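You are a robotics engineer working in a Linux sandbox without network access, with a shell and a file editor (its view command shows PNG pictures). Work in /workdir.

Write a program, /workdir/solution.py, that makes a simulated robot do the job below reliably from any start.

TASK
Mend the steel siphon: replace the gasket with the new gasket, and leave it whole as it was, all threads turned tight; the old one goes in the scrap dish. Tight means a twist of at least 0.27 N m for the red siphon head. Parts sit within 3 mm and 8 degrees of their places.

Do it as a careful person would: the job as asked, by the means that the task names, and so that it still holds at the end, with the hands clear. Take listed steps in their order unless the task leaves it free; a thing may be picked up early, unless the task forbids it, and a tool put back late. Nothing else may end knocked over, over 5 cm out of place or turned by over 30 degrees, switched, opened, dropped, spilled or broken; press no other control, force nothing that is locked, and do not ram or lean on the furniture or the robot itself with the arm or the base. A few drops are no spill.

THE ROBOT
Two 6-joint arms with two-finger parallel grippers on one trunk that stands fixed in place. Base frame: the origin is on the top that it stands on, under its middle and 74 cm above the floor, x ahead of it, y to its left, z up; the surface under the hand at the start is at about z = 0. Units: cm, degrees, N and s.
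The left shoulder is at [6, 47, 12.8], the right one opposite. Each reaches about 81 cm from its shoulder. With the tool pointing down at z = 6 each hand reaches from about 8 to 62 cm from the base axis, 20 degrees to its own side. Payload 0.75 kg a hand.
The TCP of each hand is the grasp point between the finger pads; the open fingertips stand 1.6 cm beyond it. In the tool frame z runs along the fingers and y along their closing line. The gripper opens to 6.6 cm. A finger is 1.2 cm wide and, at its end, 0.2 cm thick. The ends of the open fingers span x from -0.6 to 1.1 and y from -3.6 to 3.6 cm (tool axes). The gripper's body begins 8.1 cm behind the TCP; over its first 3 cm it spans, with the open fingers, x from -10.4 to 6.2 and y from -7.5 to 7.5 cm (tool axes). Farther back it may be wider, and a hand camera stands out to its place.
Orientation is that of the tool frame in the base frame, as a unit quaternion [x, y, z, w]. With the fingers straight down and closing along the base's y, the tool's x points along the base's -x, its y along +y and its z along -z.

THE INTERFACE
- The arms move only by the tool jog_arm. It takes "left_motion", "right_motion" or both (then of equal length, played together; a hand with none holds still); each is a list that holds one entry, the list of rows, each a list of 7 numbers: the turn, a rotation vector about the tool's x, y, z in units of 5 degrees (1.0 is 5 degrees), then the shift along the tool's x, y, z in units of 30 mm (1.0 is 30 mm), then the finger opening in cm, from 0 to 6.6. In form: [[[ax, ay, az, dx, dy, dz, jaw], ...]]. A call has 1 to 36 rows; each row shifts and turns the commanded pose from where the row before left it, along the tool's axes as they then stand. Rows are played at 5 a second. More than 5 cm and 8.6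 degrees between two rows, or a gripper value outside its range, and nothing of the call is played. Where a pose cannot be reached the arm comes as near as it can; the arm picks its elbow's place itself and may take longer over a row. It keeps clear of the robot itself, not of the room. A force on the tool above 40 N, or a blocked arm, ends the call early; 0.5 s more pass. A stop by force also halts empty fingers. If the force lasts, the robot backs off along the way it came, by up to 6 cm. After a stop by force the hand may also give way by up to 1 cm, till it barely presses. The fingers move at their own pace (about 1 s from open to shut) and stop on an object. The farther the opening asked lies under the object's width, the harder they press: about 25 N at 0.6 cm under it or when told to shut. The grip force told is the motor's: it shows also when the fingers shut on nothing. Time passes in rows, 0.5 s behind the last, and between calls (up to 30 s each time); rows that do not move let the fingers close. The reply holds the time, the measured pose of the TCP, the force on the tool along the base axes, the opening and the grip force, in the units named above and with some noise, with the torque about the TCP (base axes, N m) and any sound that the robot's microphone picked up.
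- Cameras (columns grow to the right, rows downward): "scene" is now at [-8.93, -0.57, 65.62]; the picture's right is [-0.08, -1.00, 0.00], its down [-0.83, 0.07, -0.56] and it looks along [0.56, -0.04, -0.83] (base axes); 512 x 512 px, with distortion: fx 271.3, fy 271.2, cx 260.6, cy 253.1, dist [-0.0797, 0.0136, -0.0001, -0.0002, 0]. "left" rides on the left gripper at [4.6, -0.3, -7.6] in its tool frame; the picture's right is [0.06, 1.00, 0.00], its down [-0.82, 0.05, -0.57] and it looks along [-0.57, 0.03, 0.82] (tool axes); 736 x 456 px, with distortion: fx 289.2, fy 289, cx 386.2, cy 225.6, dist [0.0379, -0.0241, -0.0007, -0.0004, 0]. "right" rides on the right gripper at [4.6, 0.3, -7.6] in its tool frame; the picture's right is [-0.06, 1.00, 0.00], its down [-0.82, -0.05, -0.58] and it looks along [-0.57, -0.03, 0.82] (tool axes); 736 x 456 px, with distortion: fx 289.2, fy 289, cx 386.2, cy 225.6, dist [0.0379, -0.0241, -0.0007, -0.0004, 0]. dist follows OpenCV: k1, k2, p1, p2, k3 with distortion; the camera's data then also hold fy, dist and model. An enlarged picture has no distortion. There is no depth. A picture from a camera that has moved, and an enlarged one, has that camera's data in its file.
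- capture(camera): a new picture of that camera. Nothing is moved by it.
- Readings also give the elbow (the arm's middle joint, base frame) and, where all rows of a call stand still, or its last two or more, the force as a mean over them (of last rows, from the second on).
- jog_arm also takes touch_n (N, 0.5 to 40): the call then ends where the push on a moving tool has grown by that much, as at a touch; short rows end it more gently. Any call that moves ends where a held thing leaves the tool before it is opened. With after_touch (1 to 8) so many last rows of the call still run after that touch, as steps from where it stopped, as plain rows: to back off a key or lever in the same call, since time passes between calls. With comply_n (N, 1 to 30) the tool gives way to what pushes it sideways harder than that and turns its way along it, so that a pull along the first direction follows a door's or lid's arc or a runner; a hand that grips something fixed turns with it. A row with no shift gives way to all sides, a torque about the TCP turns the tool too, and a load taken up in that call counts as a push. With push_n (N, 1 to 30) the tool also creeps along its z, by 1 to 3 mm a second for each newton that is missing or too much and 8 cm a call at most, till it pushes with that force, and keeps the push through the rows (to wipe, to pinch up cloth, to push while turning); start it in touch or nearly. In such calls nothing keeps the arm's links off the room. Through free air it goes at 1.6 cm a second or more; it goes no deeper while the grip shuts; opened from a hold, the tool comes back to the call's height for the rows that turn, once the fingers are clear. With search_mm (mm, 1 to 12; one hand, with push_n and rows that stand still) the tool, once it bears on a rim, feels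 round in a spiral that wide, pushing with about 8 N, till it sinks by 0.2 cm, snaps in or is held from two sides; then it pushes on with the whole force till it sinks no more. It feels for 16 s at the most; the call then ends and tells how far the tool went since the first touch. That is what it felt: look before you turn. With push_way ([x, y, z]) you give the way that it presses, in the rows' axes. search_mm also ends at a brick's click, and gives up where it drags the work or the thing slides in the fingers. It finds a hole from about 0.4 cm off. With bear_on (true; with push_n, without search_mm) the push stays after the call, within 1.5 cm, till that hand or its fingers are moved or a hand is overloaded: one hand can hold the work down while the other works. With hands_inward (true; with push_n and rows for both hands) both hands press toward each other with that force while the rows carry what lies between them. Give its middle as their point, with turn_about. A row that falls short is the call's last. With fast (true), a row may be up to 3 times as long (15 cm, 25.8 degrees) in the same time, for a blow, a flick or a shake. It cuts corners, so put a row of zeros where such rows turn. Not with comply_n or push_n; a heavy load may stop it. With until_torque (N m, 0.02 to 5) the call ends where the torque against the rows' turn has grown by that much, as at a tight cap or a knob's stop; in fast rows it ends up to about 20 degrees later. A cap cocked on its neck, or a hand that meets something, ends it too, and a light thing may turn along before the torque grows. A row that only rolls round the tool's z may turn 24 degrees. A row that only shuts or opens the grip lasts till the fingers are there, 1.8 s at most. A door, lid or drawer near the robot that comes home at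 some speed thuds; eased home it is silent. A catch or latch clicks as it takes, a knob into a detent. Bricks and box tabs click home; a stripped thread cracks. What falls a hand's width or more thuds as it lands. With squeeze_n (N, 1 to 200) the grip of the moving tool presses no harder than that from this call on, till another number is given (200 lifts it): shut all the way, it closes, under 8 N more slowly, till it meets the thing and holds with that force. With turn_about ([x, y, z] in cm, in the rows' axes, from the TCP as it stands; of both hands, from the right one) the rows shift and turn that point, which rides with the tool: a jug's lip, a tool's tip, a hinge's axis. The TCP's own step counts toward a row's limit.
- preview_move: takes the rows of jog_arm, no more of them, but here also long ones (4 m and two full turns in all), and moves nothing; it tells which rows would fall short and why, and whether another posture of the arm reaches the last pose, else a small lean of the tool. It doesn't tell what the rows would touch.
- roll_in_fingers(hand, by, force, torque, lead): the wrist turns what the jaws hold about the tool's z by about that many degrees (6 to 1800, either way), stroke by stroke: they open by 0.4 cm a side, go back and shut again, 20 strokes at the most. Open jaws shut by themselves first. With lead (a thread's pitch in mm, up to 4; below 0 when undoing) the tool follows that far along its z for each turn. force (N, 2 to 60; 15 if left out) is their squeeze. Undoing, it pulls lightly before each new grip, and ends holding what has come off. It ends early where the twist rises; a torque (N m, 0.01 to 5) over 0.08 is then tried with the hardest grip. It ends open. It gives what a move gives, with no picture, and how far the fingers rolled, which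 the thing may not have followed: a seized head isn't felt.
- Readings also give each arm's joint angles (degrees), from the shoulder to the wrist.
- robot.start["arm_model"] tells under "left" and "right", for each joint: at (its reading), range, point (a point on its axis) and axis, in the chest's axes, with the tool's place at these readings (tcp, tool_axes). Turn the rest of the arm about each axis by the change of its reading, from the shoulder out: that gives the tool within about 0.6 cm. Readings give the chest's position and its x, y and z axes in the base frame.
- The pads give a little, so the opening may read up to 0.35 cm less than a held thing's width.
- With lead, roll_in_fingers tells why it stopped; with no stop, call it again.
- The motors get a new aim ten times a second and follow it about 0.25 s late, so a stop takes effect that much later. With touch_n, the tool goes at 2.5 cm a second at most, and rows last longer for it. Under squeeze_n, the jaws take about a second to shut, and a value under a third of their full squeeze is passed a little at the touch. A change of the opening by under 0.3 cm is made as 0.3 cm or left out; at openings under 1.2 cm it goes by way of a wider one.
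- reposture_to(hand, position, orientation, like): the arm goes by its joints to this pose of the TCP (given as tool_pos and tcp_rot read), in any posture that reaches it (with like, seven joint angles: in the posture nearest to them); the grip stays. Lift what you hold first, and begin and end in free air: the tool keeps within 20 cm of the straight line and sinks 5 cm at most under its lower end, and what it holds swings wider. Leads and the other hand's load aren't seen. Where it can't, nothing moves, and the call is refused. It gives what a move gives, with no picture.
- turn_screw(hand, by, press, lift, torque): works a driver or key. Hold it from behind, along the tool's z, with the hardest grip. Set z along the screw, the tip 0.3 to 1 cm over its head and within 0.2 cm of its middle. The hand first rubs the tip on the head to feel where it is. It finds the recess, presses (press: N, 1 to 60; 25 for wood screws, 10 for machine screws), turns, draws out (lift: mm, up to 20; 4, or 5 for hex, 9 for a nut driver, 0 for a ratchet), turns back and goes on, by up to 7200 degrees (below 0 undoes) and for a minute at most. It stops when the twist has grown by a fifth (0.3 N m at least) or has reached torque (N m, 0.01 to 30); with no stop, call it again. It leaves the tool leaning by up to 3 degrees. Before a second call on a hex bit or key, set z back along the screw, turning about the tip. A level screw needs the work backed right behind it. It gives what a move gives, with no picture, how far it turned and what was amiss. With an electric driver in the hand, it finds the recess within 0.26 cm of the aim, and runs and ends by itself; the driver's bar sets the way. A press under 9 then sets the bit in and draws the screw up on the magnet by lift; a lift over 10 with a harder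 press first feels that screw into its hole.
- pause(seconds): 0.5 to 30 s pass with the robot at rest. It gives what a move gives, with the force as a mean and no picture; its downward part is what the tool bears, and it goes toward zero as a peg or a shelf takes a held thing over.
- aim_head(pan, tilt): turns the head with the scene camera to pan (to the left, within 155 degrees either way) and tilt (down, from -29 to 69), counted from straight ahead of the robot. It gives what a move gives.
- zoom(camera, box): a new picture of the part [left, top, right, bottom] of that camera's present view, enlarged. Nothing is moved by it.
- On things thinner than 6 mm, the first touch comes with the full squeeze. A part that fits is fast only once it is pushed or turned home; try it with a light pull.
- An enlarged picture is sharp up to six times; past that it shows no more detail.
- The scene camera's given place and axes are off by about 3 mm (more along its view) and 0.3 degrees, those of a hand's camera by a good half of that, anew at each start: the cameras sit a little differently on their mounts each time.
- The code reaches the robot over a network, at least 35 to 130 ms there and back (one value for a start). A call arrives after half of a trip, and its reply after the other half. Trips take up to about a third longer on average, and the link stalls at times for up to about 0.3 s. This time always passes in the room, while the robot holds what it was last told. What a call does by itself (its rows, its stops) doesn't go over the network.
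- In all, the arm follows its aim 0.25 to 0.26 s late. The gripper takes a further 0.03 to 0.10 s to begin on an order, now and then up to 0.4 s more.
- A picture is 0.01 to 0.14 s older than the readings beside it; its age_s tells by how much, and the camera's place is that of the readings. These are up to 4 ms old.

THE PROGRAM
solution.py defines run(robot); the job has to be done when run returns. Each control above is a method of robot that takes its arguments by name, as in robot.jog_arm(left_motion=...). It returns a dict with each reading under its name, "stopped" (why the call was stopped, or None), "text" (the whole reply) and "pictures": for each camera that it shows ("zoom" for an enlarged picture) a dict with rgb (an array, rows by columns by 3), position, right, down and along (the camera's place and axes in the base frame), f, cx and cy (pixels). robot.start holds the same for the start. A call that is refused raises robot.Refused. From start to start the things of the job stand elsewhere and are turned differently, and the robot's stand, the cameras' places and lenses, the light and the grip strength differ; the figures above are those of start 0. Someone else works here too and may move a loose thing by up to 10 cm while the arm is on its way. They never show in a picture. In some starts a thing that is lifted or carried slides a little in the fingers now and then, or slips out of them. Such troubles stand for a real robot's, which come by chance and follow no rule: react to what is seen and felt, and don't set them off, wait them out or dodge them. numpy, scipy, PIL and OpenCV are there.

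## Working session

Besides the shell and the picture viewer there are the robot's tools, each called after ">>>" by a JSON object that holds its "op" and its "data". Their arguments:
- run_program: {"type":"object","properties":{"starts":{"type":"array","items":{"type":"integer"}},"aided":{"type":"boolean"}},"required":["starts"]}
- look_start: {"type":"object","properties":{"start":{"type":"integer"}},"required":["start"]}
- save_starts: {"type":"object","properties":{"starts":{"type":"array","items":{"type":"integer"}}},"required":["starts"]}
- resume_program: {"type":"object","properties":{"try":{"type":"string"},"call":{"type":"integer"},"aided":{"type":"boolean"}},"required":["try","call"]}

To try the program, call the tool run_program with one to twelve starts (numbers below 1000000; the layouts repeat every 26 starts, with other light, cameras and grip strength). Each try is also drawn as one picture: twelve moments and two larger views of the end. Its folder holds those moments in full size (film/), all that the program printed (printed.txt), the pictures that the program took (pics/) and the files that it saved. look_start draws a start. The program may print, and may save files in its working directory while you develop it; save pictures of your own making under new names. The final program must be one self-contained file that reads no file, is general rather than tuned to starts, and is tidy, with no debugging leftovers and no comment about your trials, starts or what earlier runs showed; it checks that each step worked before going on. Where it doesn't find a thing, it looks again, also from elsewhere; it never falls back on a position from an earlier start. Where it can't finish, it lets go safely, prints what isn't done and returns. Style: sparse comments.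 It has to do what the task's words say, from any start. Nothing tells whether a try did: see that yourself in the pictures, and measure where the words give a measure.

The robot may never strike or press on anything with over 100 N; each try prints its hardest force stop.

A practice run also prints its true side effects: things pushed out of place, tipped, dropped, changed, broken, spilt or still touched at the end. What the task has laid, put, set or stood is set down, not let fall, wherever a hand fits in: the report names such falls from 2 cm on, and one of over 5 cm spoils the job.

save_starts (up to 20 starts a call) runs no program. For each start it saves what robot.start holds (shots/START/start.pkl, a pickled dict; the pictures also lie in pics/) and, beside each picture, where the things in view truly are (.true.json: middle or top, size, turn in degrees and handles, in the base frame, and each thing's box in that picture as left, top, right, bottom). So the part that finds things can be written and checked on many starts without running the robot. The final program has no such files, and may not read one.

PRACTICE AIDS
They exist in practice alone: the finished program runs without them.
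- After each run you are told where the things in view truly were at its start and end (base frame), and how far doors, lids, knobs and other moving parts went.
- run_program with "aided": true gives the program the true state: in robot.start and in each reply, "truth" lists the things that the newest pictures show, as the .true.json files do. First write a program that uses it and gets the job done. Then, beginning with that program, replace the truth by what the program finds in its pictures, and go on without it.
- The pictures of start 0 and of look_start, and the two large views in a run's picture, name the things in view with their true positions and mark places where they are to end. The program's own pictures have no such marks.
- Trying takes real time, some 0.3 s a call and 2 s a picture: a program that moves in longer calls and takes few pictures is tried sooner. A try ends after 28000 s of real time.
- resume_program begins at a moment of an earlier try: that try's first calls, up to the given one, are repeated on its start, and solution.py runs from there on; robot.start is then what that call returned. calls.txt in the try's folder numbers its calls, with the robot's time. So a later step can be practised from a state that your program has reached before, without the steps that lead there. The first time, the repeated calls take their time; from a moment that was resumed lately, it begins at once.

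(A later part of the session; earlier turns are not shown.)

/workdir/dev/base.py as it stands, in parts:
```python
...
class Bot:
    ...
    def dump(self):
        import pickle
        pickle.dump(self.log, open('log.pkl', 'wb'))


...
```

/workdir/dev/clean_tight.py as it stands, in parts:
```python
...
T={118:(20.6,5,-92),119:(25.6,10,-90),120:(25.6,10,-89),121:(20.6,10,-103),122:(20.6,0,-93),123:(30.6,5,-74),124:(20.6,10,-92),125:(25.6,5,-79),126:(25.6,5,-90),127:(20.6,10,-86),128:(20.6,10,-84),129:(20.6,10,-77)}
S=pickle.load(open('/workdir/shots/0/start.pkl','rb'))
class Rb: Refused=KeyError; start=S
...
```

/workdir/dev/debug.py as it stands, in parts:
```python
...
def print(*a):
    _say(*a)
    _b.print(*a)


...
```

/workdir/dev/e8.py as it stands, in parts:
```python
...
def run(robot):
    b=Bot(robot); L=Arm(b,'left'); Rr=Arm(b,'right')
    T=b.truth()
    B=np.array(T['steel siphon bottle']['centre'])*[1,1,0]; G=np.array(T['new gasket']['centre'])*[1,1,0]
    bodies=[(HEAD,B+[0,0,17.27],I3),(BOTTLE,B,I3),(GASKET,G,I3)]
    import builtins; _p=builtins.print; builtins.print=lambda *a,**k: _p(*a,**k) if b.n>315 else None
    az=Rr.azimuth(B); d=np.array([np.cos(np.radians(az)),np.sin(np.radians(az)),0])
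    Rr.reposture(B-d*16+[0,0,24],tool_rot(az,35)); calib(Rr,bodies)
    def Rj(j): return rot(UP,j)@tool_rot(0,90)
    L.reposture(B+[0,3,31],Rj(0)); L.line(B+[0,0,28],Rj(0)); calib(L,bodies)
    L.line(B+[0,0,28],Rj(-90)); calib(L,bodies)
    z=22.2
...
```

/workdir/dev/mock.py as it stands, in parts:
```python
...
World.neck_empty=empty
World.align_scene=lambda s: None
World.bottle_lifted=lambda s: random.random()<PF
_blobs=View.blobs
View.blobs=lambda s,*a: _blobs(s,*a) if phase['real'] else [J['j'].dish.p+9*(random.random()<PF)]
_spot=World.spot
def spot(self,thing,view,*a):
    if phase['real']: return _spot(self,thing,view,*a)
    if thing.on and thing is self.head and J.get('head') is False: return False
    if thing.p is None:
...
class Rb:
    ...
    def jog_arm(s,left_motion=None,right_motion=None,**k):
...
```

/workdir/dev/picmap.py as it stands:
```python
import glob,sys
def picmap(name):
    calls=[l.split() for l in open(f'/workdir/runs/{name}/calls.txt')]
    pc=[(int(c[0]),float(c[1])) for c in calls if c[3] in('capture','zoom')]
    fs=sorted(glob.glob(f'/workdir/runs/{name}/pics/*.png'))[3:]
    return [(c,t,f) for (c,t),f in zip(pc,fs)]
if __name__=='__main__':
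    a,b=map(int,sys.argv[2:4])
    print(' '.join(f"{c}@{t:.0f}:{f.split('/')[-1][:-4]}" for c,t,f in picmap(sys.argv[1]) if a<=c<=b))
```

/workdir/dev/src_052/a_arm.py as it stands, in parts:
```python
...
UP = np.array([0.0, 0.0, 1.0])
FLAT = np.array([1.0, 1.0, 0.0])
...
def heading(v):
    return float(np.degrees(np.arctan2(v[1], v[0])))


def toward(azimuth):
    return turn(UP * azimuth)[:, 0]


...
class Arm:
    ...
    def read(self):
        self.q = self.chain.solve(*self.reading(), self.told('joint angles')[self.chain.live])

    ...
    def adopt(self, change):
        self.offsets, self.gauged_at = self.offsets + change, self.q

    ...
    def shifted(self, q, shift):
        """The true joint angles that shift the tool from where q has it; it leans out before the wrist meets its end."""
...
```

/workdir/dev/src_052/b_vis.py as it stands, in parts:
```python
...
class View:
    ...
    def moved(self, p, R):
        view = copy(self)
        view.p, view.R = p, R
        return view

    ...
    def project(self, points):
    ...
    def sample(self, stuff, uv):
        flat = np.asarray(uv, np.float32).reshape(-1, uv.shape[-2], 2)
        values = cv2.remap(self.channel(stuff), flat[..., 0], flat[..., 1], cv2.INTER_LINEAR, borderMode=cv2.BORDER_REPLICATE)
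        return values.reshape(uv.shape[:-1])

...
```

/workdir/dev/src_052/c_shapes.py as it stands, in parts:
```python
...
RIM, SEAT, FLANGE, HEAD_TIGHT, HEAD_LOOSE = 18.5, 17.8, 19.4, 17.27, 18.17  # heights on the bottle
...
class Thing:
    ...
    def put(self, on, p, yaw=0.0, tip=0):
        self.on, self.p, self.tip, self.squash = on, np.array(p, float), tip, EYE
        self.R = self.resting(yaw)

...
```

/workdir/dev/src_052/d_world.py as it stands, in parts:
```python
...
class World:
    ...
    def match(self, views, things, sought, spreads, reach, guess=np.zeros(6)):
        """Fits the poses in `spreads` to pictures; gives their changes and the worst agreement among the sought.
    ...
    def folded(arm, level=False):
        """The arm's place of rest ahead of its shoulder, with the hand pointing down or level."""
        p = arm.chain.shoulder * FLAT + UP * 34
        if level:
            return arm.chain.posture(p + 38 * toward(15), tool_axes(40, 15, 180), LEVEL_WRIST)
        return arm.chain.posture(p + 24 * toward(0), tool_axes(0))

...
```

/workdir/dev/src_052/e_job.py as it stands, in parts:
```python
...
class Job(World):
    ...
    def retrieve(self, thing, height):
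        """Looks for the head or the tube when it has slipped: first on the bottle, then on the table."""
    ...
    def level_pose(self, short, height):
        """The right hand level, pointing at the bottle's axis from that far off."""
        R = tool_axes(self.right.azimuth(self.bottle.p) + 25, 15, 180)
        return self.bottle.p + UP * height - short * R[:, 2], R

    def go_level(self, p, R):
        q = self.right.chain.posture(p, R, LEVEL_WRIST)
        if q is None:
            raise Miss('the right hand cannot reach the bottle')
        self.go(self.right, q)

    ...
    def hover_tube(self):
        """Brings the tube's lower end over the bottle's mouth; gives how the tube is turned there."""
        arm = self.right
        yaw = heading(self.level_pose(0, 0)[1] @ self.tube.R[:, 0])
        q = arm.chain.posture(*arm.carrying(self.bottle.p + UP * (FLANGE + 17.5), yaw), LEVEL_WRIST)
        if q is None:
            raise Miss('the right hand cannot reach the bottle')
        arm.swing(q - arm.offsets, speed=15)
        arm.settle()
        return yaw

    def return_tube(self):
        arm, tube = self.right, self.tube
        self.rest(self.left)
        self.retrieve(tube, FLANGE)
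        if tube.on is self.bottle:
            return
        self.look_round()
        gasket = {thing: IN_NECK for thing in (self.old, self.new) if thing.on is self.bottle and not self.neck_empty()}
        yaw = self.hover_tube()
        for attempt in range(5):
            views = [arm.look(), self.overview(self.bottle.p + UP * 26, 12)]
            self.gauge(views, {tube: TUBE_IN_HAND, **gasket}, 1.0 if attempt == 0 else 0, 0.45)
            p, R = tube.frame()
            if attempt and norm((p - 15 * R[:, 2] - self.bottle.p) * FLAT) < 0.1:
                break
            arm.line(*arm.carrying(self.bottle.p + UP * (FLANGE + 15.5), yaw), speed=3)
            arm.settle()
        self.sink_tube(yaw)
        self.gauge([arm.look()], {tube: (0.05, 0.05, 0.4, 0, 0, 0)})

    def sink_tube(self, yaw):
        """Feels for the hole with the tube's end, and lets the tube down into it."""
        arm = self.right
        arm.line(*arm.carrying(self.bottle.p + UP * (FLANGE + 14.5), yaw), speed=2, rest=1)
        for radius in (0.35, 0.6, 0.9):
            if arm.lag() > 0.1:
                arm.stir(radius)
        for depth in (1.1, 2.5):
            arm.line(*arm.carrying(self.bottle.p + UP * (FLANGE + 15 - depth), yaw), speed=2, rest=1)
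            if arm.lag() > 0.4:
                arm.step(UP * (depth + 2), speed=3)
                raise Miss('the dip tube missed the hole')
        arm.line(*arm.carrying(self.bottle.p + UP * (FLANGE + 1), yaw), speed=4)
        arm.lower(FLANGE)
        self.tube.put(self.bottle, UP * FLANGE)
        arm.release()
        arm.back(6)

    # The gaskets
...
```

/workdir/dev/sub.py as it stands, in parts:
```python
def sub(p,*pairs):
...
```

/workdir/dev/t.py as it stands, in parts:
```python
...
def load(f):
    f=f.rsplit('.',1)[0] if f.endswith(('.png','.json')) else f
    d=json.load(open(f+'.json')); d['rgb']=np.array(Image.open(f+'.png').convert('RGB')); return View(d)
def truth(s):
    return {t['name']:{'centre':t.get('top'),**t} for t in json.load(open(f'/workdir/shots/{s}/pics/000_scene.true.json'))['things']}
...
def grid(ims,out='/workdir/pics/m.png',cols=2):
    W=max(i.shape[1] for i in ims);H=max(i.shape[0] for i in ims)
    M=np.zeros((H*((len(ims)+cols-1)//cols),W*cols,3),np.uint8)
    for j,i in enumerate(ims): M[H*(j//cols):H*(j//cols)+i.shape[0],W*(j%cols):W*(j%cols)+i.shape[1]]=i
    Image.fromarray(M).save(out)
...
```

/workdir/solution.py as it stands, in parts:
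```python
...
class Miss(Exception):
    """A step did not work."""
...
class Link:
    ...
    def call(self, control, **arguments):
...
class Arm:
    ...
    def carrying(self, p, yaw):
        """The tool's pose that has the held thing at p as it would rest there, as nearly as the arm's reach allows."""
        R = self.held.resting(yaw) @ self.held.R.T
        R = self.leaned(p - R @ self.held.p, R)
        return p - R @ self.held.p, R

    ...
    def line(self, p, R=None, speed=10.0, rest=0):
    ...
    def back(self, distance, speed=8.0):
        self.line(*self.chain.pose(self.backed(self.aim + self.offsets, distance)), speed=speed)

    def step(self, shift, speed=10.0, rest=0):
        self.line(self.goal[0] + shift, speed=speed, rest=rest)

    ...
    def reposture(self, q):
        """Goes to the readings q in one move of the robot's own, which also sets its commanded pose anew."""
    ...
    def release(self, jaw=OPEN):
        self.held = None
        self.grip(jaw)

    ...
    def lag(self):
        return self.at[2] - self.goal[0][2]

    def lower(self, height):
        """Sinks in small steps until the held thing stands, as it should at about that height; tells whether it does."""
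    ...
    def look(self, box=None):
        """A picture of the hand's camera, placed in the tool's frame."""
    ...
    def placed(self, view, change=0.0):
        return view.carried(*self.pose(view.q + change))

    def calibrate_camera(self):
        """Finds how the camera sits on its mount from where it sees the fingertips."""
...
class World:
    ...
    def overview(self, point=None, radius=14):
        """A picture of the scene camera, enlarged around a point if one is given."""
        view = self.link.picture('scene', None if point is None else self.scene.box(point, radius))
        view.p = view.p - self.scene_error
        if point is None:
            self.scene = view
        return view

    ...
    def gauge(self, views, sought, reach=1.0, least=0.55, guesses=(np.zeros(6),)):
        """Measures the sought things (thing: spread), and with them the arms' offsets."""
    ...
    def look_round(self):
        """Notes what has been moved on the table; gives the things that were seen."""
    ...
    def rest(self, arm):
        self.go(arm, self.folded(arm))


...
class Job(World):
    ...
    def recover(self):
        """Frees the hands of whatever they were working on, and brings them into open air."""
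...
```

```bash
cd /workdir; cat dev/t.py; python3 dev/picmap.py 053_start175 380 520; ls runs | tail -30; cat dev/mocks.sh
```

```text
import json,pickle,glob,sys,time
for _f in sorted(glob.glob('/workdir/src/[a-z]_*.py')): exec(compile(open(_f).read(),_f,'exec'))
from PIL import Image
np.set_printoptions(precision=2,suppress=True,linewidth=200)
def load(f):
    f=f.rsplit('.',1)[0] if f.endswith(('.png','.json')) else f
    d=json.load(open(f+'.json')); d['rgb']=np.array(Image.open(f+'.png').convert('RGB')); return View(d)
def truth(s):
    return {t['name']:{'centre':t.get('top'),**t} for t in json.load(open(f'/workdir/shots/{s}/pics/000_scene.true.json'))['things']}
def draw(v,bodies,s=2,reach=None,box=None):
    o=Outline(v,bodies)
    im=cv2.resize(v.rgb,None,fx=s,fy=s,interpolation=cv2.INTER_CUBIC)
    for u in (o.uv+0.5)*s-0.5: cv2.circle(im,(int(round(u[0])),int(round(u[1]))),1,(0,255,0),-1)
    if reach:
        for u in (o.seek(reach).uv+0.5)*s-0.5: cv2.circle(im,(int(round(u[0])),int(round(u[1]))),1,(255,0,255),-1)
    if box is not None: im=im[max(0,int(box[1]*s)):int(box[3]*s),max(0,int(box[0]*s)):int(box[2]*s)]
    return im
def grid(ims,out='/workdir/pics/m.png',cols=2):
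    W=max(i.shape[1] for i in ims);H=max(i.shape[0] for i in ims)
    M=np.zeros((H*((len(ims)+cols-1)//cols),W*cols,3),np.uint8)
    for j,i in enumerate(ims): M[H*(j//cols):H*(j//cols)+i.shape[0],W*(j%cols):W*(j%cols)+i.shape[1]]=i
    Image.fromarray(M).save(out)
def logged(run):
    return pickle.load(open(glob.glob(f'/workdir/runs/{run:03d}_*/log.pkl')[0],'rb'))
def pic(log,i):
    return View(list(log[i][2]['pictures'].values())[0])
class Replay:
    """a robot whose state can be set to a moment of a log"""
    Refused=KeyError
    def __init__(s,run): s.start,s.log=logged(run); s.i=0
    def capture(s,**k):
        d={}
        for n,kw,r in s.log[:s.i+1]:
            if not isinstance(r,str): d.update(r)
        return d
    zoom=capture
def dots(im,v,P,s=1,col=(0,255,255)):
    P=P[(P-v.p)@v.R[2]>1]
    for u in (v.project(P)+0.5)*s-0.5:
        if abs(u).max()<5000: cv2.circle(im,(int(round(u[0])),int(round(u[1]))),1,col,-1)
    return im
def replay(run,upto,src=None):
    """runs the run's own solution on its log up to a call; gives the job and the placed views of its gauges"""
    import types,os,io,contextlib
    d=glob.glob(f'/workdir/runs/{run:03d}_*')[0]; text=open(d+'/solution.py').read().split('import time as _time')[0]
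    ns={}; exec(text,ns); st,log=logged(run); got={}
    class Stop(BaseException): pass
    class Rb:
        start=st; Refused=KeyError; n=0
        def __getattr__(s,name):
            def call(**k):
                if s.n>=min(upto,len(log)): raise Stop
                assert log[s.n][0]==name,(s.n,name,log[s.n][0]); s.n+=1; r=log[s.n-1][2]
                if isinstance(r,str): raise KeyError(r)
                return r
            return call
    rb=Rb(); G=ns['World'].gauge; keep={}
    def g(self,views,sought,*a,**k):
        import copy as C
        keep['job']=self; n=rb.n
        snap=lambda: ({t.name:(t.on,None if t.p is None else t.p.copy(),t.R.copy(),t.squash) for t in self.things},[(x.offsets.copy(),x.q.copy(),x.gauged_at,x.held,x.aim) for x in self.arms],dict(self.link.state))
        got[n]=dict(views=views,sought=sought,args=(a,k),before=snap())
        try: return G(self,views,sought,*a,**k)
        finally: got[n]['after']=snap(); got[n]['placed']=[v.arm.placed(v) if v.arm else v for v in views]
    ns['World'].gauge=g
    with contextlib.suppress(Stop,ns['Miss']),contextlib.redirect_stdout(io.StringIO()): ns['run'](rb)
    ns['World'].gauge=G
    return keep['job'],got,ns
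def restore(job,snap):
    for t in job.things: t.on,t.p,t.R,t.squash=snap[0][t.name]
    for a,s in zip(job.arms,snap[1]): a.offsets,a.q,a.gauged_at,a.held,a.aim=s
    job.link.state=dict(snap[2])
def rlog(name): return pickle.load(open(f'/workdir/runs/{name}/log.pkl','rb'))
def rows(name,a,b,side='left'):
    log=rlog(name)[1]
    for i in range(a,min(b,len(log))):
        n,kw,r=log[i]
        if isinstance(r,str): print(i,'REFUSED',r[:150])
        elif side+'_motion' in kw:
            m=np.array(kw[side+'_motion'][0]); print(i,len(m),'rot',(m[:,:3].sum(0)*5).round().astype(int),'sh',(m[:,3:6].sum(0)*3).round(1),'gap',r[side+'_finger_gap'],'F',r[side+'_ft_force'],'Mz',r[side+'_moment'][2],'p',r[side+'_tool_pos'],'STOP'*bool(r['stopped']))
383@527:423_right 384@527:424_zoom 400@547:441_right 404@553:445_scene 405@555:446_zoom 406@555:447_scene 413@567:454_left 418@571:459_left 436@595:478_left 437@595:479_zoom 438@595:480_zoom 449@638:492_scene 453@646:496_left 454@646:497_zoom 475@676:519_scene 476@677:520_zoom 477@677:521_scene 486@690:530_left 491@694:535_left 509@718:554_left 510@718:555_zoom 511@719:556_zoom 517@749:562_left 518@749:563_zoom 519@749:564_zoom
052_start163
052_start164
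052_start165
052_start166
052_start167
052_start168
052_start169
052_start170
052_start183
053_start171
053_start172
053_start173
053_start174
053_start175
053_start176
053_start177
053_start178
053_start179
053_start180
053_start181
053_start182
054_start175
055_start175
056_start175
057_start175
058_start175
059_start175
060_start175
061_start175
062_start175
cd /workdir; export OMP_NUM_THREADS=1
for s in 0 3 5; do python3 dev/mock.py $s 2>&1 | tail -2 | cut -c1-200 & done; wait; for k in 1 2 3 4; do python3 dev/mock.py $k ${1:-0.1} $k 2>&1 | tail -2 | cut -c1-200 & done; wait
```

```bash
cd /workdir; export OMP_NUM_THREADS=1; cat > /tmp/v1.py <<'E'
exec(open('/workdir/dev/t.py').read())
fs=['053_start175/pics/423_right','053_start175/pics/441_right','053_start175/pics/479_zoom','053_start175/pics/445_scene']
ims=[np.array(Image.open('/workdir/runs/'+f+'.png').convert('RGB')) for f in fs]
grid(ims,'/workdir/pics/m.png',2)
E
python3 /tmp/v1.py; for r in 053_start176 053_start177; do python3 dev/picmap.py $r 300 480; done; cat runs/053_start176/pics/000_right.json | head -40
```

```text
301@425:336_left 307@430:342_left 322@451:358_left 323@451:359_zoom 329@457:366_left 330@457:367_zoom 347@479:384_left 362@494:400_left 363@494:401_zoom 367@500:405_scene 368@502:406_zoom 374@509:412_right 375@509:413_zoom 381@515:419_right 382@515:420_zoom 388@519:426_right 389@519:427_zoom 407@546:446_right 411@553:450_scene 412@554:451_zoom 413@554:452_scene 422@570:461_left 428@574:467_left 449@608:489_left 450@608:490_zoom 451@608:491_zoom 457@614:497_left 458@614:498_zoom 459@614:499_zoom 465@620:506_left 466@620:507_zoom 467@620:508_zoom
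306@441:344_scene 310@452:348_scene 319@463:357_left 324@468:362_left 339@488:378_left 340@488:379_zoom 346@494:385_left 347@494:386_zoom 363@514:403_left 379@532:420_left 380@532:421_zoom 384@539:425_scene 385@540:426_zoom 391@548:432_right 392@548:433_zoom 398@554:439_right 399@554:440_zoom 403@557:444_right 404@557:445_zoom 406@559:447_right 407@559:448_zoom 413@564:454_right 414@564:455_zoom 434@594:476_right 438@600:481_scene 439@601:482_zoom 440@602:483_scene 449@615:492_left 455@620:498_left 473@644:517_left 474@645:518_zoom 475@645:519_zoom
{"position": [25.54, -46.76, 40.11], "right": [0.059, 0.9982, -0.0017], "down": [0.8263, -0.0479, 0.5612], "along": [0.5601, -0.0345, -0.8277], "f": 289.2, "cx": 386.2, "cy": 225.6, "fy": 289.0, "dist": [0.0379, -0.0241, -0.0007, -0.0004, 0], "model": "radial", "age_s": 0.048}
```

View /workdir/pics/m.png

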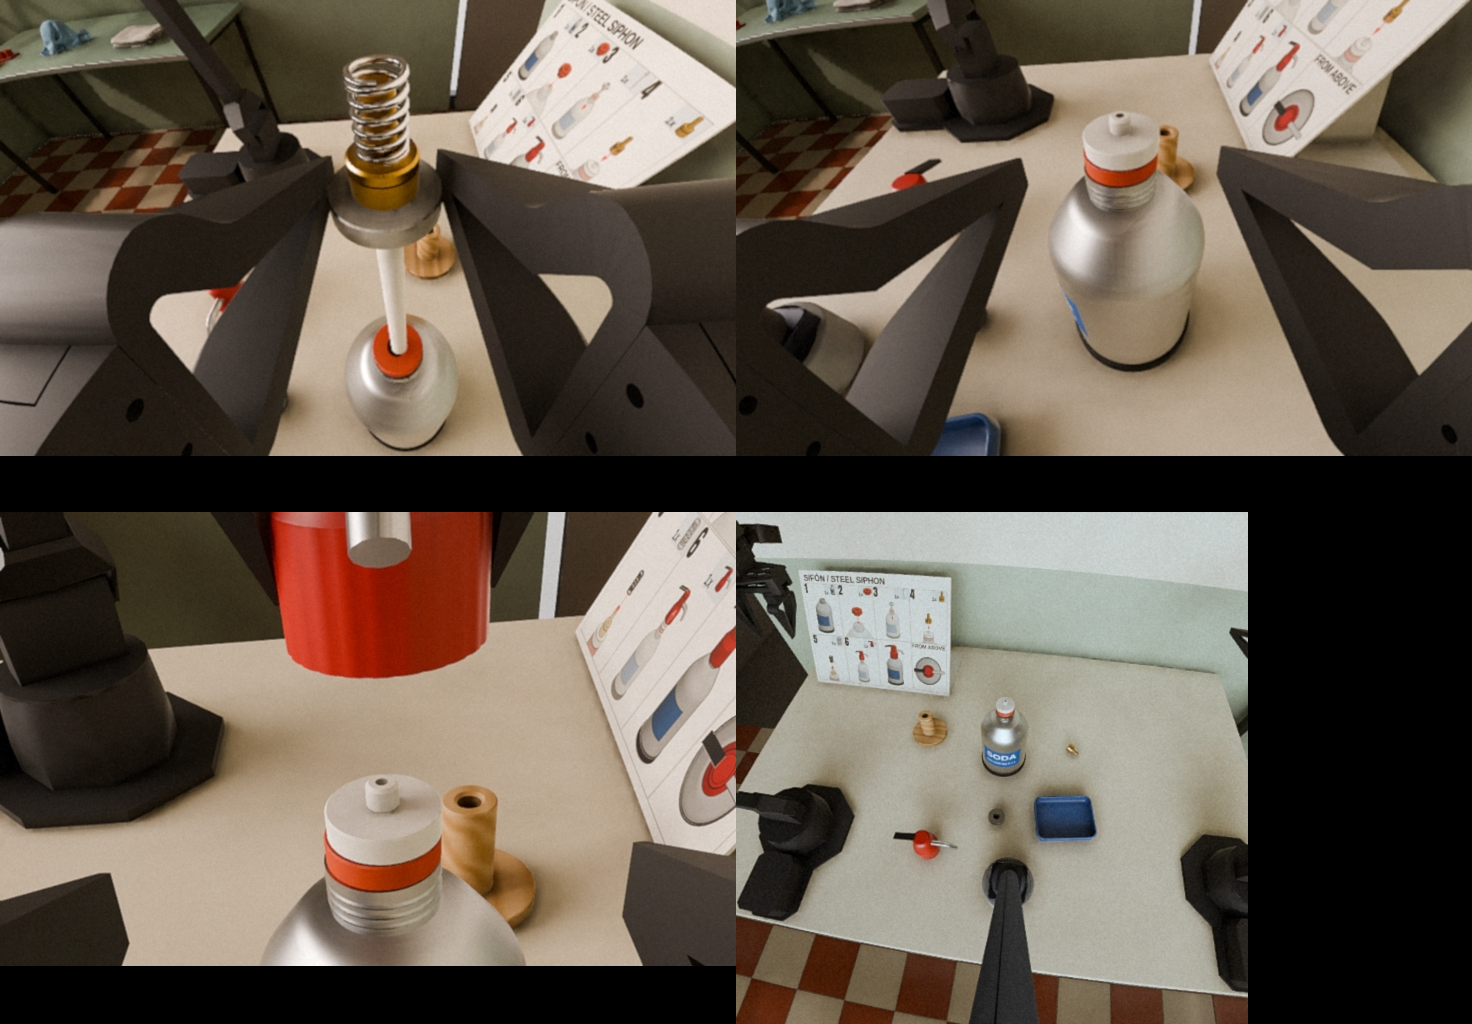

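```bash
cd /workdir; export OMP_NUM_THREADS=1; nproc; cat > dev/valve_data.py <<'E'
exec(open('/workdir/dev/t.py').read())
from multiprocessing import Pool
import os
S=pickle.load(open('/workdir/shots/0/start.pkl','rb'))
class Rb: Refused=KeyError; start=S
def one(d):
    s=int(d.split('start')[1]); fs=sorted(glob.glob(d+'/pics/*.png'))
    c=[a for a,b in zip(fs,fs[1:]+['_scene.png']) if a.endswith('_right.png') and b.endswith('_scene.png')]
    c=[f for f in c if 22<load(f).p[2]<32 and load(f).R[2,2]>-0.88]
    if not c: return d,None
    f=c[-1]; v=load(f)
    try: T=truth(s%26)
    except Exception as e: return d,None
    b=[t for n,t in T.items() if 'bottle' in n or 'body' in n or 'steel siphon' in n][0]
    j=Job(Rb)
    for a in j.arms: a.q=a.aim=j.folded(a)
    p=np.array(b.get('middle') or b['centre'])*FLAT
    j.bottle.put(None,p); j.new.put(j.bottle,UP*SEAT); j.tube.put(j.bottle,UP*FLANGE)
    j.arms=[]
    ch,ag=j.match([v],[j.bottle,j.new,j.tube],[j.tube],{j.bottle:(0.1,0.1,0,0,0,0),v:(1,1,1,4,4,4)},3)
    j.bottle.adopt(ch[j.bottle]); v=v.shifted(ch[v]); v.channels={}
    return d,(f,v.p,v.R,j.tube.at,ag)
ds=sorted(d for d in glob.glob('/workdir/runs/0*_start*') if int(d.split('/')[-1][:3])>=44)
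with Pool(os.cpu_count()) as P: R=P.map(one,ds)
pickle.dump(R,open('/tmp/valve.pkl','wb'))
for d,r in R: print(d.split('/')[-1],r and (r[0].split('/')[-1],round(r[4],2)))
E
python3 -c "
import json;print([(t['name'],list(t)) for t in json.load(open('/workdir/shots/3/pics/000_scene.true.json'))['things']][:3])"; ls shots | wc -l; time python3 dev/valve_data.py 2>&1 | column -c 200
```

```text
1
[('new gasket', ['name', 'centre', 'size', 'yaw', 'tilt', 'foot_top_z', 'box']), ('red siphon head', ['name', 'centre', 'size', 'yaw', 'tilt', 'foot_top_z', 'box']), ('scrap dish', ['name', 'top', 'size', 'yaw'])]
26bash: column: command not found

real	0m10.039s
user	0m16.706s
sys	0m0.722s
```

```bash
cd /workdir; export OMP_NUM_THREADS=1; python3 -c "
import json,pickle
print([(t['name'],t.get('centre')) for t in json.load(open('/workdir/shots/3/pics/000_scene.true.json'))['things']])
R=pickle.load(open('/tmp/valve.pkl','rb'))
print([(d.split('/')[-1],r and (r[0].split('/')[-1][:3],round(float(r[4]),2))) for d,r in R])"
```

```text
[('new gasket', [4.9, 20.2, 0.8]), ('red siphon head', [20.6, 9.5, 21.1]), ('scrap dish', None), ('leaflet', [45.9, 32.8, 13.3]), ('tube stand', [25.6, 30.0, 3.8]), ('steel siphon bottle', [20.6, 10.0, 9.3]), ('scrap dish', [20.2, -22.3, 1.3])]
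[('044_start102', ('465', 0.87)), ('045_start102', ('492', 0.73)), ('046_start118', ('441', 0.83)), ('046_start119', ('431', 0.78)), ('046_start120', ('434', 0.16)), ('046_start121', ('452', 0.19)), ('046_start122', ('404', 0.76)), ('046_start123', ('424', 0.85)), ('046_start124', ('429', 0.77)), ('046_start125', ('424', 0.74)), ('046_start126', ('459', 0.76)), ('046_start127', ('422', 0.17)), ('046_start128', ('437', 0.79)), ('046_start129', ('459', 0.82)), ('047_start130', ('408', 0.77)), ('047_start131', ('416', 0.81)), ('047_start132', ('433', 0.89)), ('047_start133', None), ('047_start134', ('443', 0.57)), ('047_start135', ('417', 0.51)), ('047_start136', ('435', 0.75)), ('047_start137', ('395', 0.23)), ('047_start138', ('439', 0.74)), ('047_start139', ('417', 0.75)), ('047_start140', ('462', 0.87)), ('047_start141', ('450', 0.72)), ('048_start0', None), ('048_start1', None), ('048_start2', None), ('048_start3', None), ('048_start5', None), ('048_start6', None), ('048_start7', None), ('048_start8', None), ('049_start10', None), ('049_start11', None), ('049_start12', None), ('049_start13', None), ('049_start14', None), ('049_start16', None), ('049_start17', None), ('049_start18', None), ('049_start20', None), ('049_start9', None), ('050_start121', ('439', 0.21)), ('050_start142', ('433', 0.16)), ('050_start143', ('408', 0.79)), ('050_start144', ('398', 0.74)), ('050_start145', ('438', 0.65)), ('050_start146', ('435', 0.14)), ('050_start147', ('408', 0.17)), ('050_start148', ('446', 0.64)), ('050_start149', ('454', 0.78)), ('050_start150', ('436', 0.8)), ('050_start151', ('447', 0.77)), ('050_start152', ('436', 0.62)), ('051_start142', ('448', 0.11)), ('051_start145', ('454', 0.83)), ('051_start148', ('430', 0.66)), ('051_start149', ('443', 0.79)), ('051_start152', ('454',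 0.72)), ('051_start153', ('424', 0.09)), ('051_start154', ('439', 0.78)), ('051_start155', ('445', 0.67)), ('051_start156', ('491', 0.74)), ('051_start157', ('398', 0.42)), ('051_start158', ('402', 0.26)), ('051_start159', ('420', 0.16)), ('052_start160', ('454', 0.74)), ('052_start161', ('457', 0.67)), ('052_start162', ('441', 0.72)), ('052_start163', ('426', 0.13)), ('052_start164', ('453', 0.72)), ('052_start165', ('405', 0.81)), ('052_start166', ('424', 0.74)), ('052_start167', ('435', 0.89)), ('052_start168', ('452', 0.16)), ('052_start169', ('439', 0.77)), ('052_start170', ('432', 0.81)), ('052_start183', ('425', 0.65)), ('053_start171', ('425', 0.7)), ('053_start172', ('399', 0.14)), ('053_start173', ('445', 0.19)), ('053_start174', ('423', 0.68)), ('053_start175', ('441', 0.49)), ('053_start176', ('446', 0.82)), ('053_start177', ('476', 0.63)), ('053_start178', ('470', 0.64)), ('053_start179', ('455', 0.17)), ('053_start180', ('439', 0.68)), ('053_start181', ('424', 0.7)), ('053_start182', ('398', 0.74)), ('054_start175', None), ('055_start175', ('526', 0.7)), ('056_start175', ('446', 0.26)), ('057_start175', ('446', 0.74)), ('058_start175', ('441', 0.68)), ('059_start175', ('441', 0.69)), ('060_start175', ('441', 0.69)), ('061_start175', ('441', 0.41)), ('062_start175', ('627', 0.72))]
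```

```bash
cd /workdir; export OMP_NUM_THREADS=1; cat > /tmp/v2.py <<'E'
exec(open('/workdir/dev/t.py').read())
R=[(d,r) for d,r in pickle.load(open('/tmp/valve.pkl','rb')) if r]
ims=[]
for d,(f,p,Rm,at,ag) in R:
    v=load(f).moved(p,Rm); u=v.project(at+UP*2).astype(int)
    im=np.ascontiguousarray(cv2.copyMakeBorder(v.rgb,200,200,200,200,0)[u[1]+200-70:u[1]+200+50,u[0]+200-50:u[0]+200+50])
    cv2.putText(im,d.split('/')[-1].replace('_start',' ')+' %.1f'%ag,(0,115),0,0.4,(0,255,0))
    ims.append(im)
grid(ims,'/workdir/pics/m.png',14)
E
python3 /tmp/v2.py
```

```text
(no output)
```

View /workdir/pics/m.png

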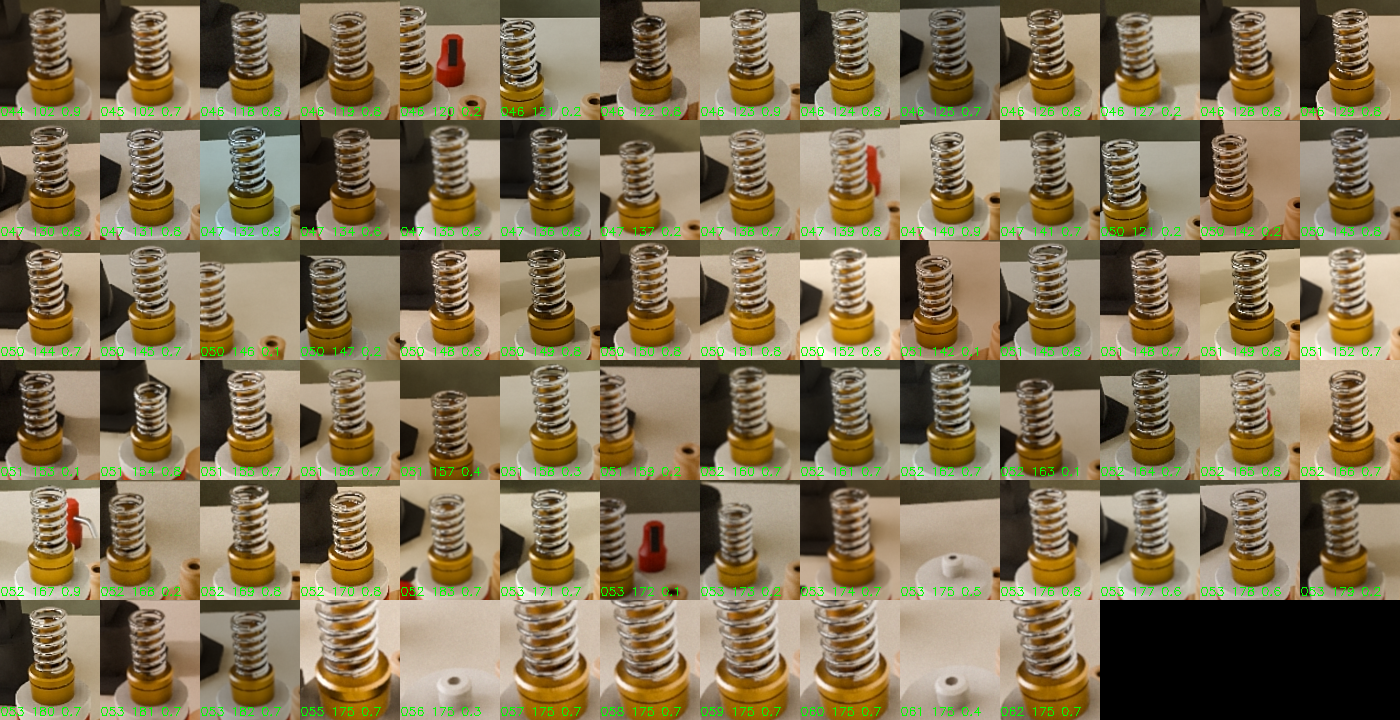

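```bash
cd /workdir; export OMP_NUM_THREADS=1; cat > /tmp/v3.py <<'E'
exec(open('/workdir/dev/t.py').read())
R=[(d,r) for d,r in pickle.load(open('/tmp/valve.pkl','rb')) if r]
def meas(view,at):
    facing = heading(view.p - at)
    def band(radius,heights):
        return view.project([[at + radius*toward(facing+a)+UP*z for z in heights] for a in (-25,0,25)])
    uv=band(1.02,np.linspace(1.2,2.0,9))
    br=np.median(view.sample('brass',uv)); li=np.median(view.sample('light',uv))
    fl=np.median(view.sample('brass',band(1.55,np.linspace(0.85,0.95,3))))
    u,v=np.clip(uv.round().astype(int),0,view.size-1).T
    r,g,b=np.moveaxis(view.smooth/view.table,2,0)
    ratio=np.median((b/r)[v,u])
    L=view.sample('light',band(0.75,np.arange(2.4,4.1,0.05)))
    rip=np.abs(L[:,8:]+L[:,:-8]-2*L[:,4:-4]).mean()/L.mean()
    rip2=np.median(np.abs(L[:,8:]+L[:,:-8]-2*L[:,4:-4]))/L.mean()
    return br,fl,ratio,rip,rip2
pos=[]
for d,(f,p,Rm,at,ag) in R:
    v=load(f).moved(p,Rm)
    neg=d[-12:] in('053_start175','056_start175','061_start175')
    if neg: print('NEG',d[-12:],np.round(meas(v,at),2))
    elif ag>0.5:
        m=[meas(v,at+dd) for dd in ([0,0,0],[.2,0,.2],[-.2,0,-.2],[0,.2,-.2],[0,-.2,.2])]
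        pos+=m
        if min(x[3] for x in m)<0.2: print(d[-12:],np.round(m,2)[:,3])
pos=np.array(pos); print(len(pos),'\nmin',pos.min(0),'\n5%',np.percentile(pos,5,axis=0),'\nmed',np.median(pos,0),'\nmax',pos.max(0))
E
python3 /tmp/v3.py
```

```text
NEG 053_start175 [0.25 0.19 1.07 0.02 0.02]
NEG 056_start175 [0.24 0.21 0.97 0.02 0.01]
NEG 061_start175 [0.27 0.21 0.94 0.02 0.01]
300 
min [ 1.01 -0.16  0.01  0.48  0.45] 
5% [1.13 0.13 0.01 0.75 0.69] 
med [1.3  0.25 0.02 1.   0.97] 
max [1.6  0.41 0.04 1.45 1.43]
```

```bash
cd /workdir; export OMP_NUM_THREADS=1; grep -h "dip tube" runs/04[6-9]_*/printed.txt runs/05[0-3]_*/printed.txt | grep While | sort | uniq -c; python3 - <<'E'
exec(open('/workdir/dev/sub.py').read())
sub('/workdir/src/e_job.py',
('''    def return_tube(self):
        arm, tube = self.right, self.tube
        self.rest(self.left)
        self.retrieve(tube, FLANGE)
        if tube.on is self.bottle:
            return
        self.look_round()
''','''    def return_tube(self):
        self.rest(self.left)
        self.retrieve(self.tube, FLANGE)
        if self.right.held:
            self.sink_tube(self.aim_tube())
            self.check_tube(1)
        else:
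            self.go_level(*self.level_pose(9, FLANGE + 1))
            self.check_tube(4)

    def aim_tube(self):
        arm, tube = self.right, self.tube
        self.look_round()
'''),
('''        self.sink_tube(yaw)
        self.gauge([arm.look()], {tube: (0.05, 0.05, 0.4, 0, 0, 0)})
''','''        return yaw
'''),
('''        arm.line(*arm.carrying(self.bottle.p + UP * (FLANGE + 1), yaw), speed=4)
        arm.lower(FLANGE)
        self.tube.put(self.bottle, UP * FLANGE)
        arm.release()
        arm.back(6)
''','''        # The tube slides the last few millimetres by itself: a jolt of the gripped flange can throw the loose valve off.
        arm.line(*arm.carrying(self.bottle.p + UP * (FLANGE + 1.5), yaw), speed=4, rest=1)
        while self.tube.at[2] > FLANGE + 0.9 and self.tube.at[2] - arm.lag() > FLANGE + 0.2:
            arm.step(-0.2 * UP, speed=2)
        self.tube.put(self.bottle, UP * FLANGE)
        arm.release()
        arm.back(6)

    def check_tube(self, reach):
        """Looks whether the tube is home, with the brass of its valve and the coils of its spring on top."""
        view = self.right.look()
        self.gauge([view], {self.tube: (0.05, 0.05, 0.4, 0, 0, 0)}, reach)
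        view, foot = self.right.placed(view), self.tube.at
        front = np.array([toward(heading(view.p - foot) + angle) for angle in (-25, 0, 25)])[:, None]
        brass = view.sample('brass', view.project(foot + 1.02 * front + np.outer(np.arange(1.2, 2.05, 0.1), UP)))
        light = view.sample('light', view.project(foot + 0.75 * front + np.outer(np.arange(2.4, 4.1, 0.05), UP)))
        ripple = abs(light[:, 8:] + light[:, :-8] - 2 * light[:, 4:-4])
        if np.median(brass) < 0.6 or np.median(ripple) < 0.15 * light.mean():
            raise Miss('the valve or its spring is not on the dip tube')
'''))
sub('/workdir/dev/mock.py',("World.align_scene=lambda s: None\n","""World.align_scene=lambda s: None
_check=Job.check_tube
def check(s,reach):
    try: _check(s,reach)
    except Miss as m:
        if 'valve' not in str(m) or random.random()<PF: raise
Job.check_tube=check
"""))
E
./mk.sh final; python3 dev/tidy.py; bash dev/mocks.sh 0.1; cat dev/state.py; cat mk.sh; ls dev | tr '\n' ' '; tail -60 runs/062_start175/solution.py
```

```text
      5 While putting the dip tube back: the dip tube is neither in the hand nor in the bottle.
      1 While putting the dip tube back: the dip tube missed the hole.
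      1 While putting the dip tube back: the dip tube slipped out of the right hand.
     13 While putting the head on: the head and the dip tube did not show as expected.
      3 While putting the head on: the head did not go over the dip tube.
built final
once: ['run']
lines 1871 longest 130 long []
suspect: []
prints: ["print(f'While {name}: {miss}.')", "print('Not done:', ', '.join(name for name, _ in steps[done:]) + '.')", "print('The gasket is replaced, the head is tight and the old gasket is in the dish.')"]
comments:
   # N m per degree of each joint
   # degrees that each joint's reading may be off
   # Weights of red, green and blue that make each material bright; at a border the earlier material is sought.
   # A grey gasket looks like its own shadow, but for its dark bore.
   # A finger in the tool's frame, with its pad at y = 0, and the blocks of the gripper's body.
   # heights on the bottle
   # degrees of the bottle's girth
   # degrees from upright at which the head can rest
   # cm a turn, and degrees from tight to free
   # degrees from upright at which it rests, and is carried
   # how far a thing on the table may be from where it was seen
   # forearm roll and wrist bend for a level hand with its camera on top
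   # these are more easily mistaken
   # held aslant, the head swings low
   # Rows cannot take the wrist through its straight posture.
   # the place on the pads that takes a gasket's flange
   # heights of the grips on the head, for turning and for carrying
   # N m beyond the drag of the free thread; a weak grip slips between the two
   # the ways in which the head may move in the fingers
   # degrees from plumb of a hand that takes a fallen head to stand it up
   # the opening (cm) and the squeeze (N) for a gasket
   # how the tight head is turned against the bottle's label
   # Taking and setting down
   # Only one way round lets the wrist set the head on the bottle as it stood.
   # The thread
   # An off-centre grip rocks the bottle; it shows in how far half a turn pushes the hand aside.
   # A grasp that has failed once is taken anew at a freer place.
   # makes way for the right hand, whose camera watches the fit
   # The dip tube, with its valve and spring
   # The tube slides the last few millimetres by itself: a jolt of the gripped flange can throw the loose valve off.
   # The gaskets
   # The gasket is worked out with a pull that stays under the bottle's weight.
   # Trouble
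The gasket is replaced, the head is tight and the old gasket is in the dish.
clock 660 jogs 359 [None, None]
The gasket is replaced, the head is tight and the old gasket is in the dish.
clock 646 jogs 357 [None, None]
The gasket is replaced, the head is tight and the old gasket is in the dish.
clock 653 jogs 356 [None, None]
The gasket is replaced, the head is tight and the old gasket is in the dish.
clock 777 jogs 429 [None, None]
The gasket is replaced, the head is tight and the old gasket is in the dish.
clock 942 jogs 520 [None, None]
The gasket is replaced, the head is tight and the old gasket is in the dish.
clock 810 jogs 433 [None, None]
Not done: finding the parts, taking the head off, lifting the dip tube out, taking the old gasket out, fitting the new gasket, putting the dip tube back, putting the head on, tightening the head, putt
clock 266 jogs 180 [None, None]
exec(open('/workdir/dev/t.py').read())
import collections,os
def runs(*pre): return [n for n in sorted(os.listdir('/workdir/runs')) if n.startswith(pre) and os.path.exists(f'/workdir/runs/{n}/gauges.pkl')]
def world(name):
    st,log=rlog(name); G=pickle.load(open(f'/workdir/runs/{name}/gauges.pkl','rb'))
    class Rb: Refused=KeyError; start=st
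    j=Job(Rb)
    def restore(g,arms=True):
        own={None:None,'left':j.left,'right':j.right,**{t.name:t for t in j.things}}
        for t in j.things: on,t.p,t.R,t.squash=g['things'][t.name]; t.on=own[on]
        for a,s in zip(j.arms,g['arms']):
            a.offsets,a.q,a.gauged_at,h,a.aim=s[:5]; a.held=own[h]; a.camera=a.camera.moved(*s[5:7])
        j.link.state.update(g['state'])
    restore(G[0]); i=[k for k,(n,kw,r) in enumerate(log) if kw.get('camera')=='scene'][0]
    j.scene=pic(log,i); j.map_table(j.scene); j.first_mark,j.label=90,0
    return j,log,G,restore
def at_rest(j):
    for a in j.arms: a.q=a.aim=j.folded(a); a.offsets=np.zeros(6)
cd /workdir; cat src/[a-z]_*.py > solution.py
if [ "$1" = final ]; then python3 -m py_compile solution.py && echo built final; exit; fi
cat dev/debug.py dev/record.py >> solution.py
if [ -n "$1" ]; then echo "RESUME=('$1',$2)" >> solution.py; else echo "RESUME=None" >> solution.py; fi
cat dev/harness.py >> solution.py; python3 -m py_compile solution.py && echo built
base.py clean_tight.py debug.py drift.py e1.py e2.py e3.py e4.py e5.py e6.py e7.py e8.py e9.py ecc.py exp_tube.py extract.py fallen_mc.py final_035.py final_042.py final_046.py final_052.py fitdata.py fuzz.sh g.py geo1.py harness.py holes.py holes2.py mc.py mock.py mocks.sh moved.py movetest.py neck.py picmap.py pinch.py plantest.py probe2.py probe3.py probe4.py probe_175.py record.py shapes.py sight.py slides.py spot_all.py spot_old.py src_035 src_037 src_039 src_042 src_043 src_045pre src_046 src_050 src_052 stage.py state.py sub.py t.py tidy.py tight.py tools.py touch.py upright.py valve_data.py vis.py vis_old.py import numpy as np
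from scipy.spatial.transform import Rotation
MODE = 'hover'


def run(robot):
    S = dict(robot.start)
    R = Rotation.from_quat(S['right_tcp_rot']).as_matrix()
    rng = np.random.default_rng()

    def brass():
        im = robot.capture(camera='right')['pictures']['right']['rgb'].astype(int)[40:260, 330:440]
        m = (im[..., 0] > 1.12 * im[..., 1]) & (im[..., 1] > 2.2 * im[..., 2]) & (im[..., 1] > 0.5 * im[..., 0]) & (im[..., 0] > 50)
        return int(m.sum())

    def move(d, n=1, jaw=0.0, w=(0, 0, 0)):
        S.update(robot.jog_arm(right_motion=[[[*map(float, np.array(w, float) @ R / 5 / n), *map(float, np.array(d, float) @ R / 3 / n), jaw]] * n]))
        return S['right_tool_pos'][2]

    move([0, 0, 0], 2, 6.6)
    for cycle in range(12):
        move([0, 0, 0], 2, 0)
        gap = S['right_finger_gap']
        top = move([0, 0, 3.2], 5)
        side, tilt = np.r_[rng.normal(0, 0.15, 2), 0], np.r_[rng.normal(0, 1.3, 2), rng.normal(0, 3)]
        z = move(side - [0, 0, 1.6], 3, w=tilt)
        down, h = 1.6, rng.uniform(0.5, 1.0)
        while z > 20.17 + h and down < 4:
            z = move([0, 0, -0.25])
            down += 0.25
        if MODE == 'press':
            move([0, 0, -1.4], 10)
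            down += 1.4
        move([0, 0, 0], 2, 6.6)
        b = brass()
        print(f'{gap}/{top:.1f}/{z - 20.17:.2f}/{b}', end=' ')
        if b < 1000:
            return
        z = move(-side + [0, 0, down - 3.2], 2, 6.6, -tilt)
        move([0, 0, np.clip(20.2 - z, -0.5, 0.5)], 1, 6.6)
```

>>> {"op": "save_starts", "data": {"starts": [175]}}

```text
shots/175: start.pkl, pics/000_scene.true.json, pics/000_right.true.json, pics/000_left.true.json
```

```bash
cd /workdir; export OMP_NUM_THREADS=1; cp solution.py dev/final_063.py; rm -rf dev/src_063; cp -r src dev/src_063; sed -n 386,402p runs/053_start175/calls.txt | cut -c1-120; cat dev/probe_175.py | head -20
```

```text
386 530.5 s jog_arm
387 532.3 s jog_arm
388 536.5 s jog_arm
389 537.3 s jog_arm
390 538.1 s jog_arm
391 538.9 s jog_arm
392 539.7 s jog_arm
393 540.4 s jog_arm
394 541.2 s jog_arm
395 542.0 s jog_arm
396 542.8 s jog_arm
397 543.6 s jog_arm
398 545.0 s jog_arm
399 546.5 s jog_arm
400 546.6 s capture
401 549.1 s jog_arm
402 552.5 s jog_arm
def run(robot):
    def say(tag, r):
        print(tag, *[r.get('right_' + k) for k in ('tool_pos', 'tcp_rot', 'ft_force', 'moment', 'finger_gap', 'gripper_force')])
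    say('start', robot.start)
    def look():
        robot.capture(camera='right')
        robot.zoom(camera='scene', box=[215, 130, 335, 250])
    look()
    r = robot.jog_arm(right_motion=[[[0, 0, 0, 0, 0, 0, 6.6]] * 2], squeeze_n=200)
    say('opened', r)
    print(r['text'][:900])
    look()
    r = robot.jog_arm(right_motion=[[[0, 0, 0, 0, 0, -0.4, 6.6]] * 5])
    say('back', r)
    look()
```

```bash
cd /workdir; export OMP_NUM_THREADS=1; cp dev/final_063.py solution.py; cat >> solution.py <<'E'


def run(robot):
    import pickle, json
    S = pickle.load(open('/workdir/shots/175/start.pkl', 'rb'))
    b = [t for t in json.load(open('/workdir/shots/175/pics/000_scene.true.json'))['things'] if 'bottle' in t['name']][0]
    robot.jog_arm(right_motion=[[[0, 0, 0, 0, 0, 0, 6.6]] * 2], squeeze_n=200)
    robot.jog_arm(right_motion=[[[0, 0, 0, 0, 0, -0.4, 6.6]] * 5])
    class Rb:
        start = S
        def __getattr__(s, n): return getattr(robot, n)
    job = Job(Rb()); job.link.call('pause', seconds=0.5)
    for arm in job.arms:
        arm.reposture(arm.q); arm.calibrate_camera()
    job.overview()
    job.bottle.put(None, np.array(b['centre']) * FLAT); job.new.put(job.bottle, UP * SEAT); job.tube.put(job.bottle, UP * FLANGE)
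    job.old = job.new
    rel = job.right.release
    put = job.tube.put
    def noted(*a):
        print('release at', round(job.tube.at[2] - FLANGE, 2), 'lag', round(job.right.lag(), 2)); put(*a)
    job.tube.put = noted
    job.recover()
    for name in ['return_tube'] + ['lift_tube', 'return_tube'] * 4:
        try:
            getattr(job, name)(); print(name, 'ok', job.tube.p.round(2))
        except Miss as m:
            print(name, 'MISS', m); job.recover()
E
python3 -m py_compile solution.py
```

```text
(no output)
```

>>> {"op": "resume_program", "data": {"try": "053_start175", "call": 392}}

```text
start 175: the program ran to its end; ended at 848 s after 278 calls; force stops 0; side effects: none; picture: runs/064_start175/film.png
truly, at the start (base frame, cm): new gasket middle [21.7, 18.1, 0.8], turned -74.0 degrees; red siphon head middle [30.6, 4.5, 21.1], turned -90.0 degrees; scrap dish top [15.9, -10.8, 0.4], turned -81.0 degrees; tube stand middle [35.6, 25.0, 3.8], turned -90.0 degrees; steel siphon bottle middle [30.6, 5.0, 9.3], turned -90.0 degrees
truly, at the end (base frame, cm): new gasket middle [30.5, 4.7, 18.6], turned 92.0 degrees; white dip tube middle [30.5, 4.6, 12.8], turned -78.0 degrees; brass valve middle [30.5, 4.6, 21.9], turned -78.0 degrees; valve spring middle [30.5, 4.6, 22.7], turned -78.0 degrees; red siphon head middle [5.6, 17.5, 3.8], turned -91.0 degrees; gasket middle [14.3, 4.3, 0.8], turned -105.0 degrees; scrap dish top [15.9, -10.8, 0.4], turned -81.0 degrees; steel siphon bottle middle [30.5, 4.7, 9.3], turned -91.0 degrees; scrap dish middle [15.9, -10.8, 1.3], turned -81.0 degrees; tube stand middle [35.6, 25.0, 3.8], turned -90.0 degrees; leaflet middle [59.2, 43.4, 13.3], turned -92.0 degrees
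return_tube ok [1.00e-01 1.00e-02 1.94e+01]
lift_tube ok [-0.45 -0.    0.74]
release at 0.76 lag 0.06
return_tube ok [7.000e-02 1.000e-02 1.939e+01]
lift_tube ok [-0.67 -0.03  0.75]
release at 0.87 lag -0.03
return_tube ok [ 0.000e+00 -1.000e-02  1.936e+01]
lift_tube ok [-0.74 -0.07  0.85]
release at 0.88 lag 0.18
return_tube ok [5.000e-02 1.000e-02 1.939e+01]
lift_tube ok [-0.63 -0.04  0.74]
release at 0.59 lag -0.31
return_tube ok [3.000e-02 1.000e-02 1.937e+01]
```

```bash
cd /workdir; cp dev/final_063.py solution.py
```

```text
(no output)
```

```bash
cd /workdir; cmp solution.py dev/final_063.py && echo same
```

```text
same
```

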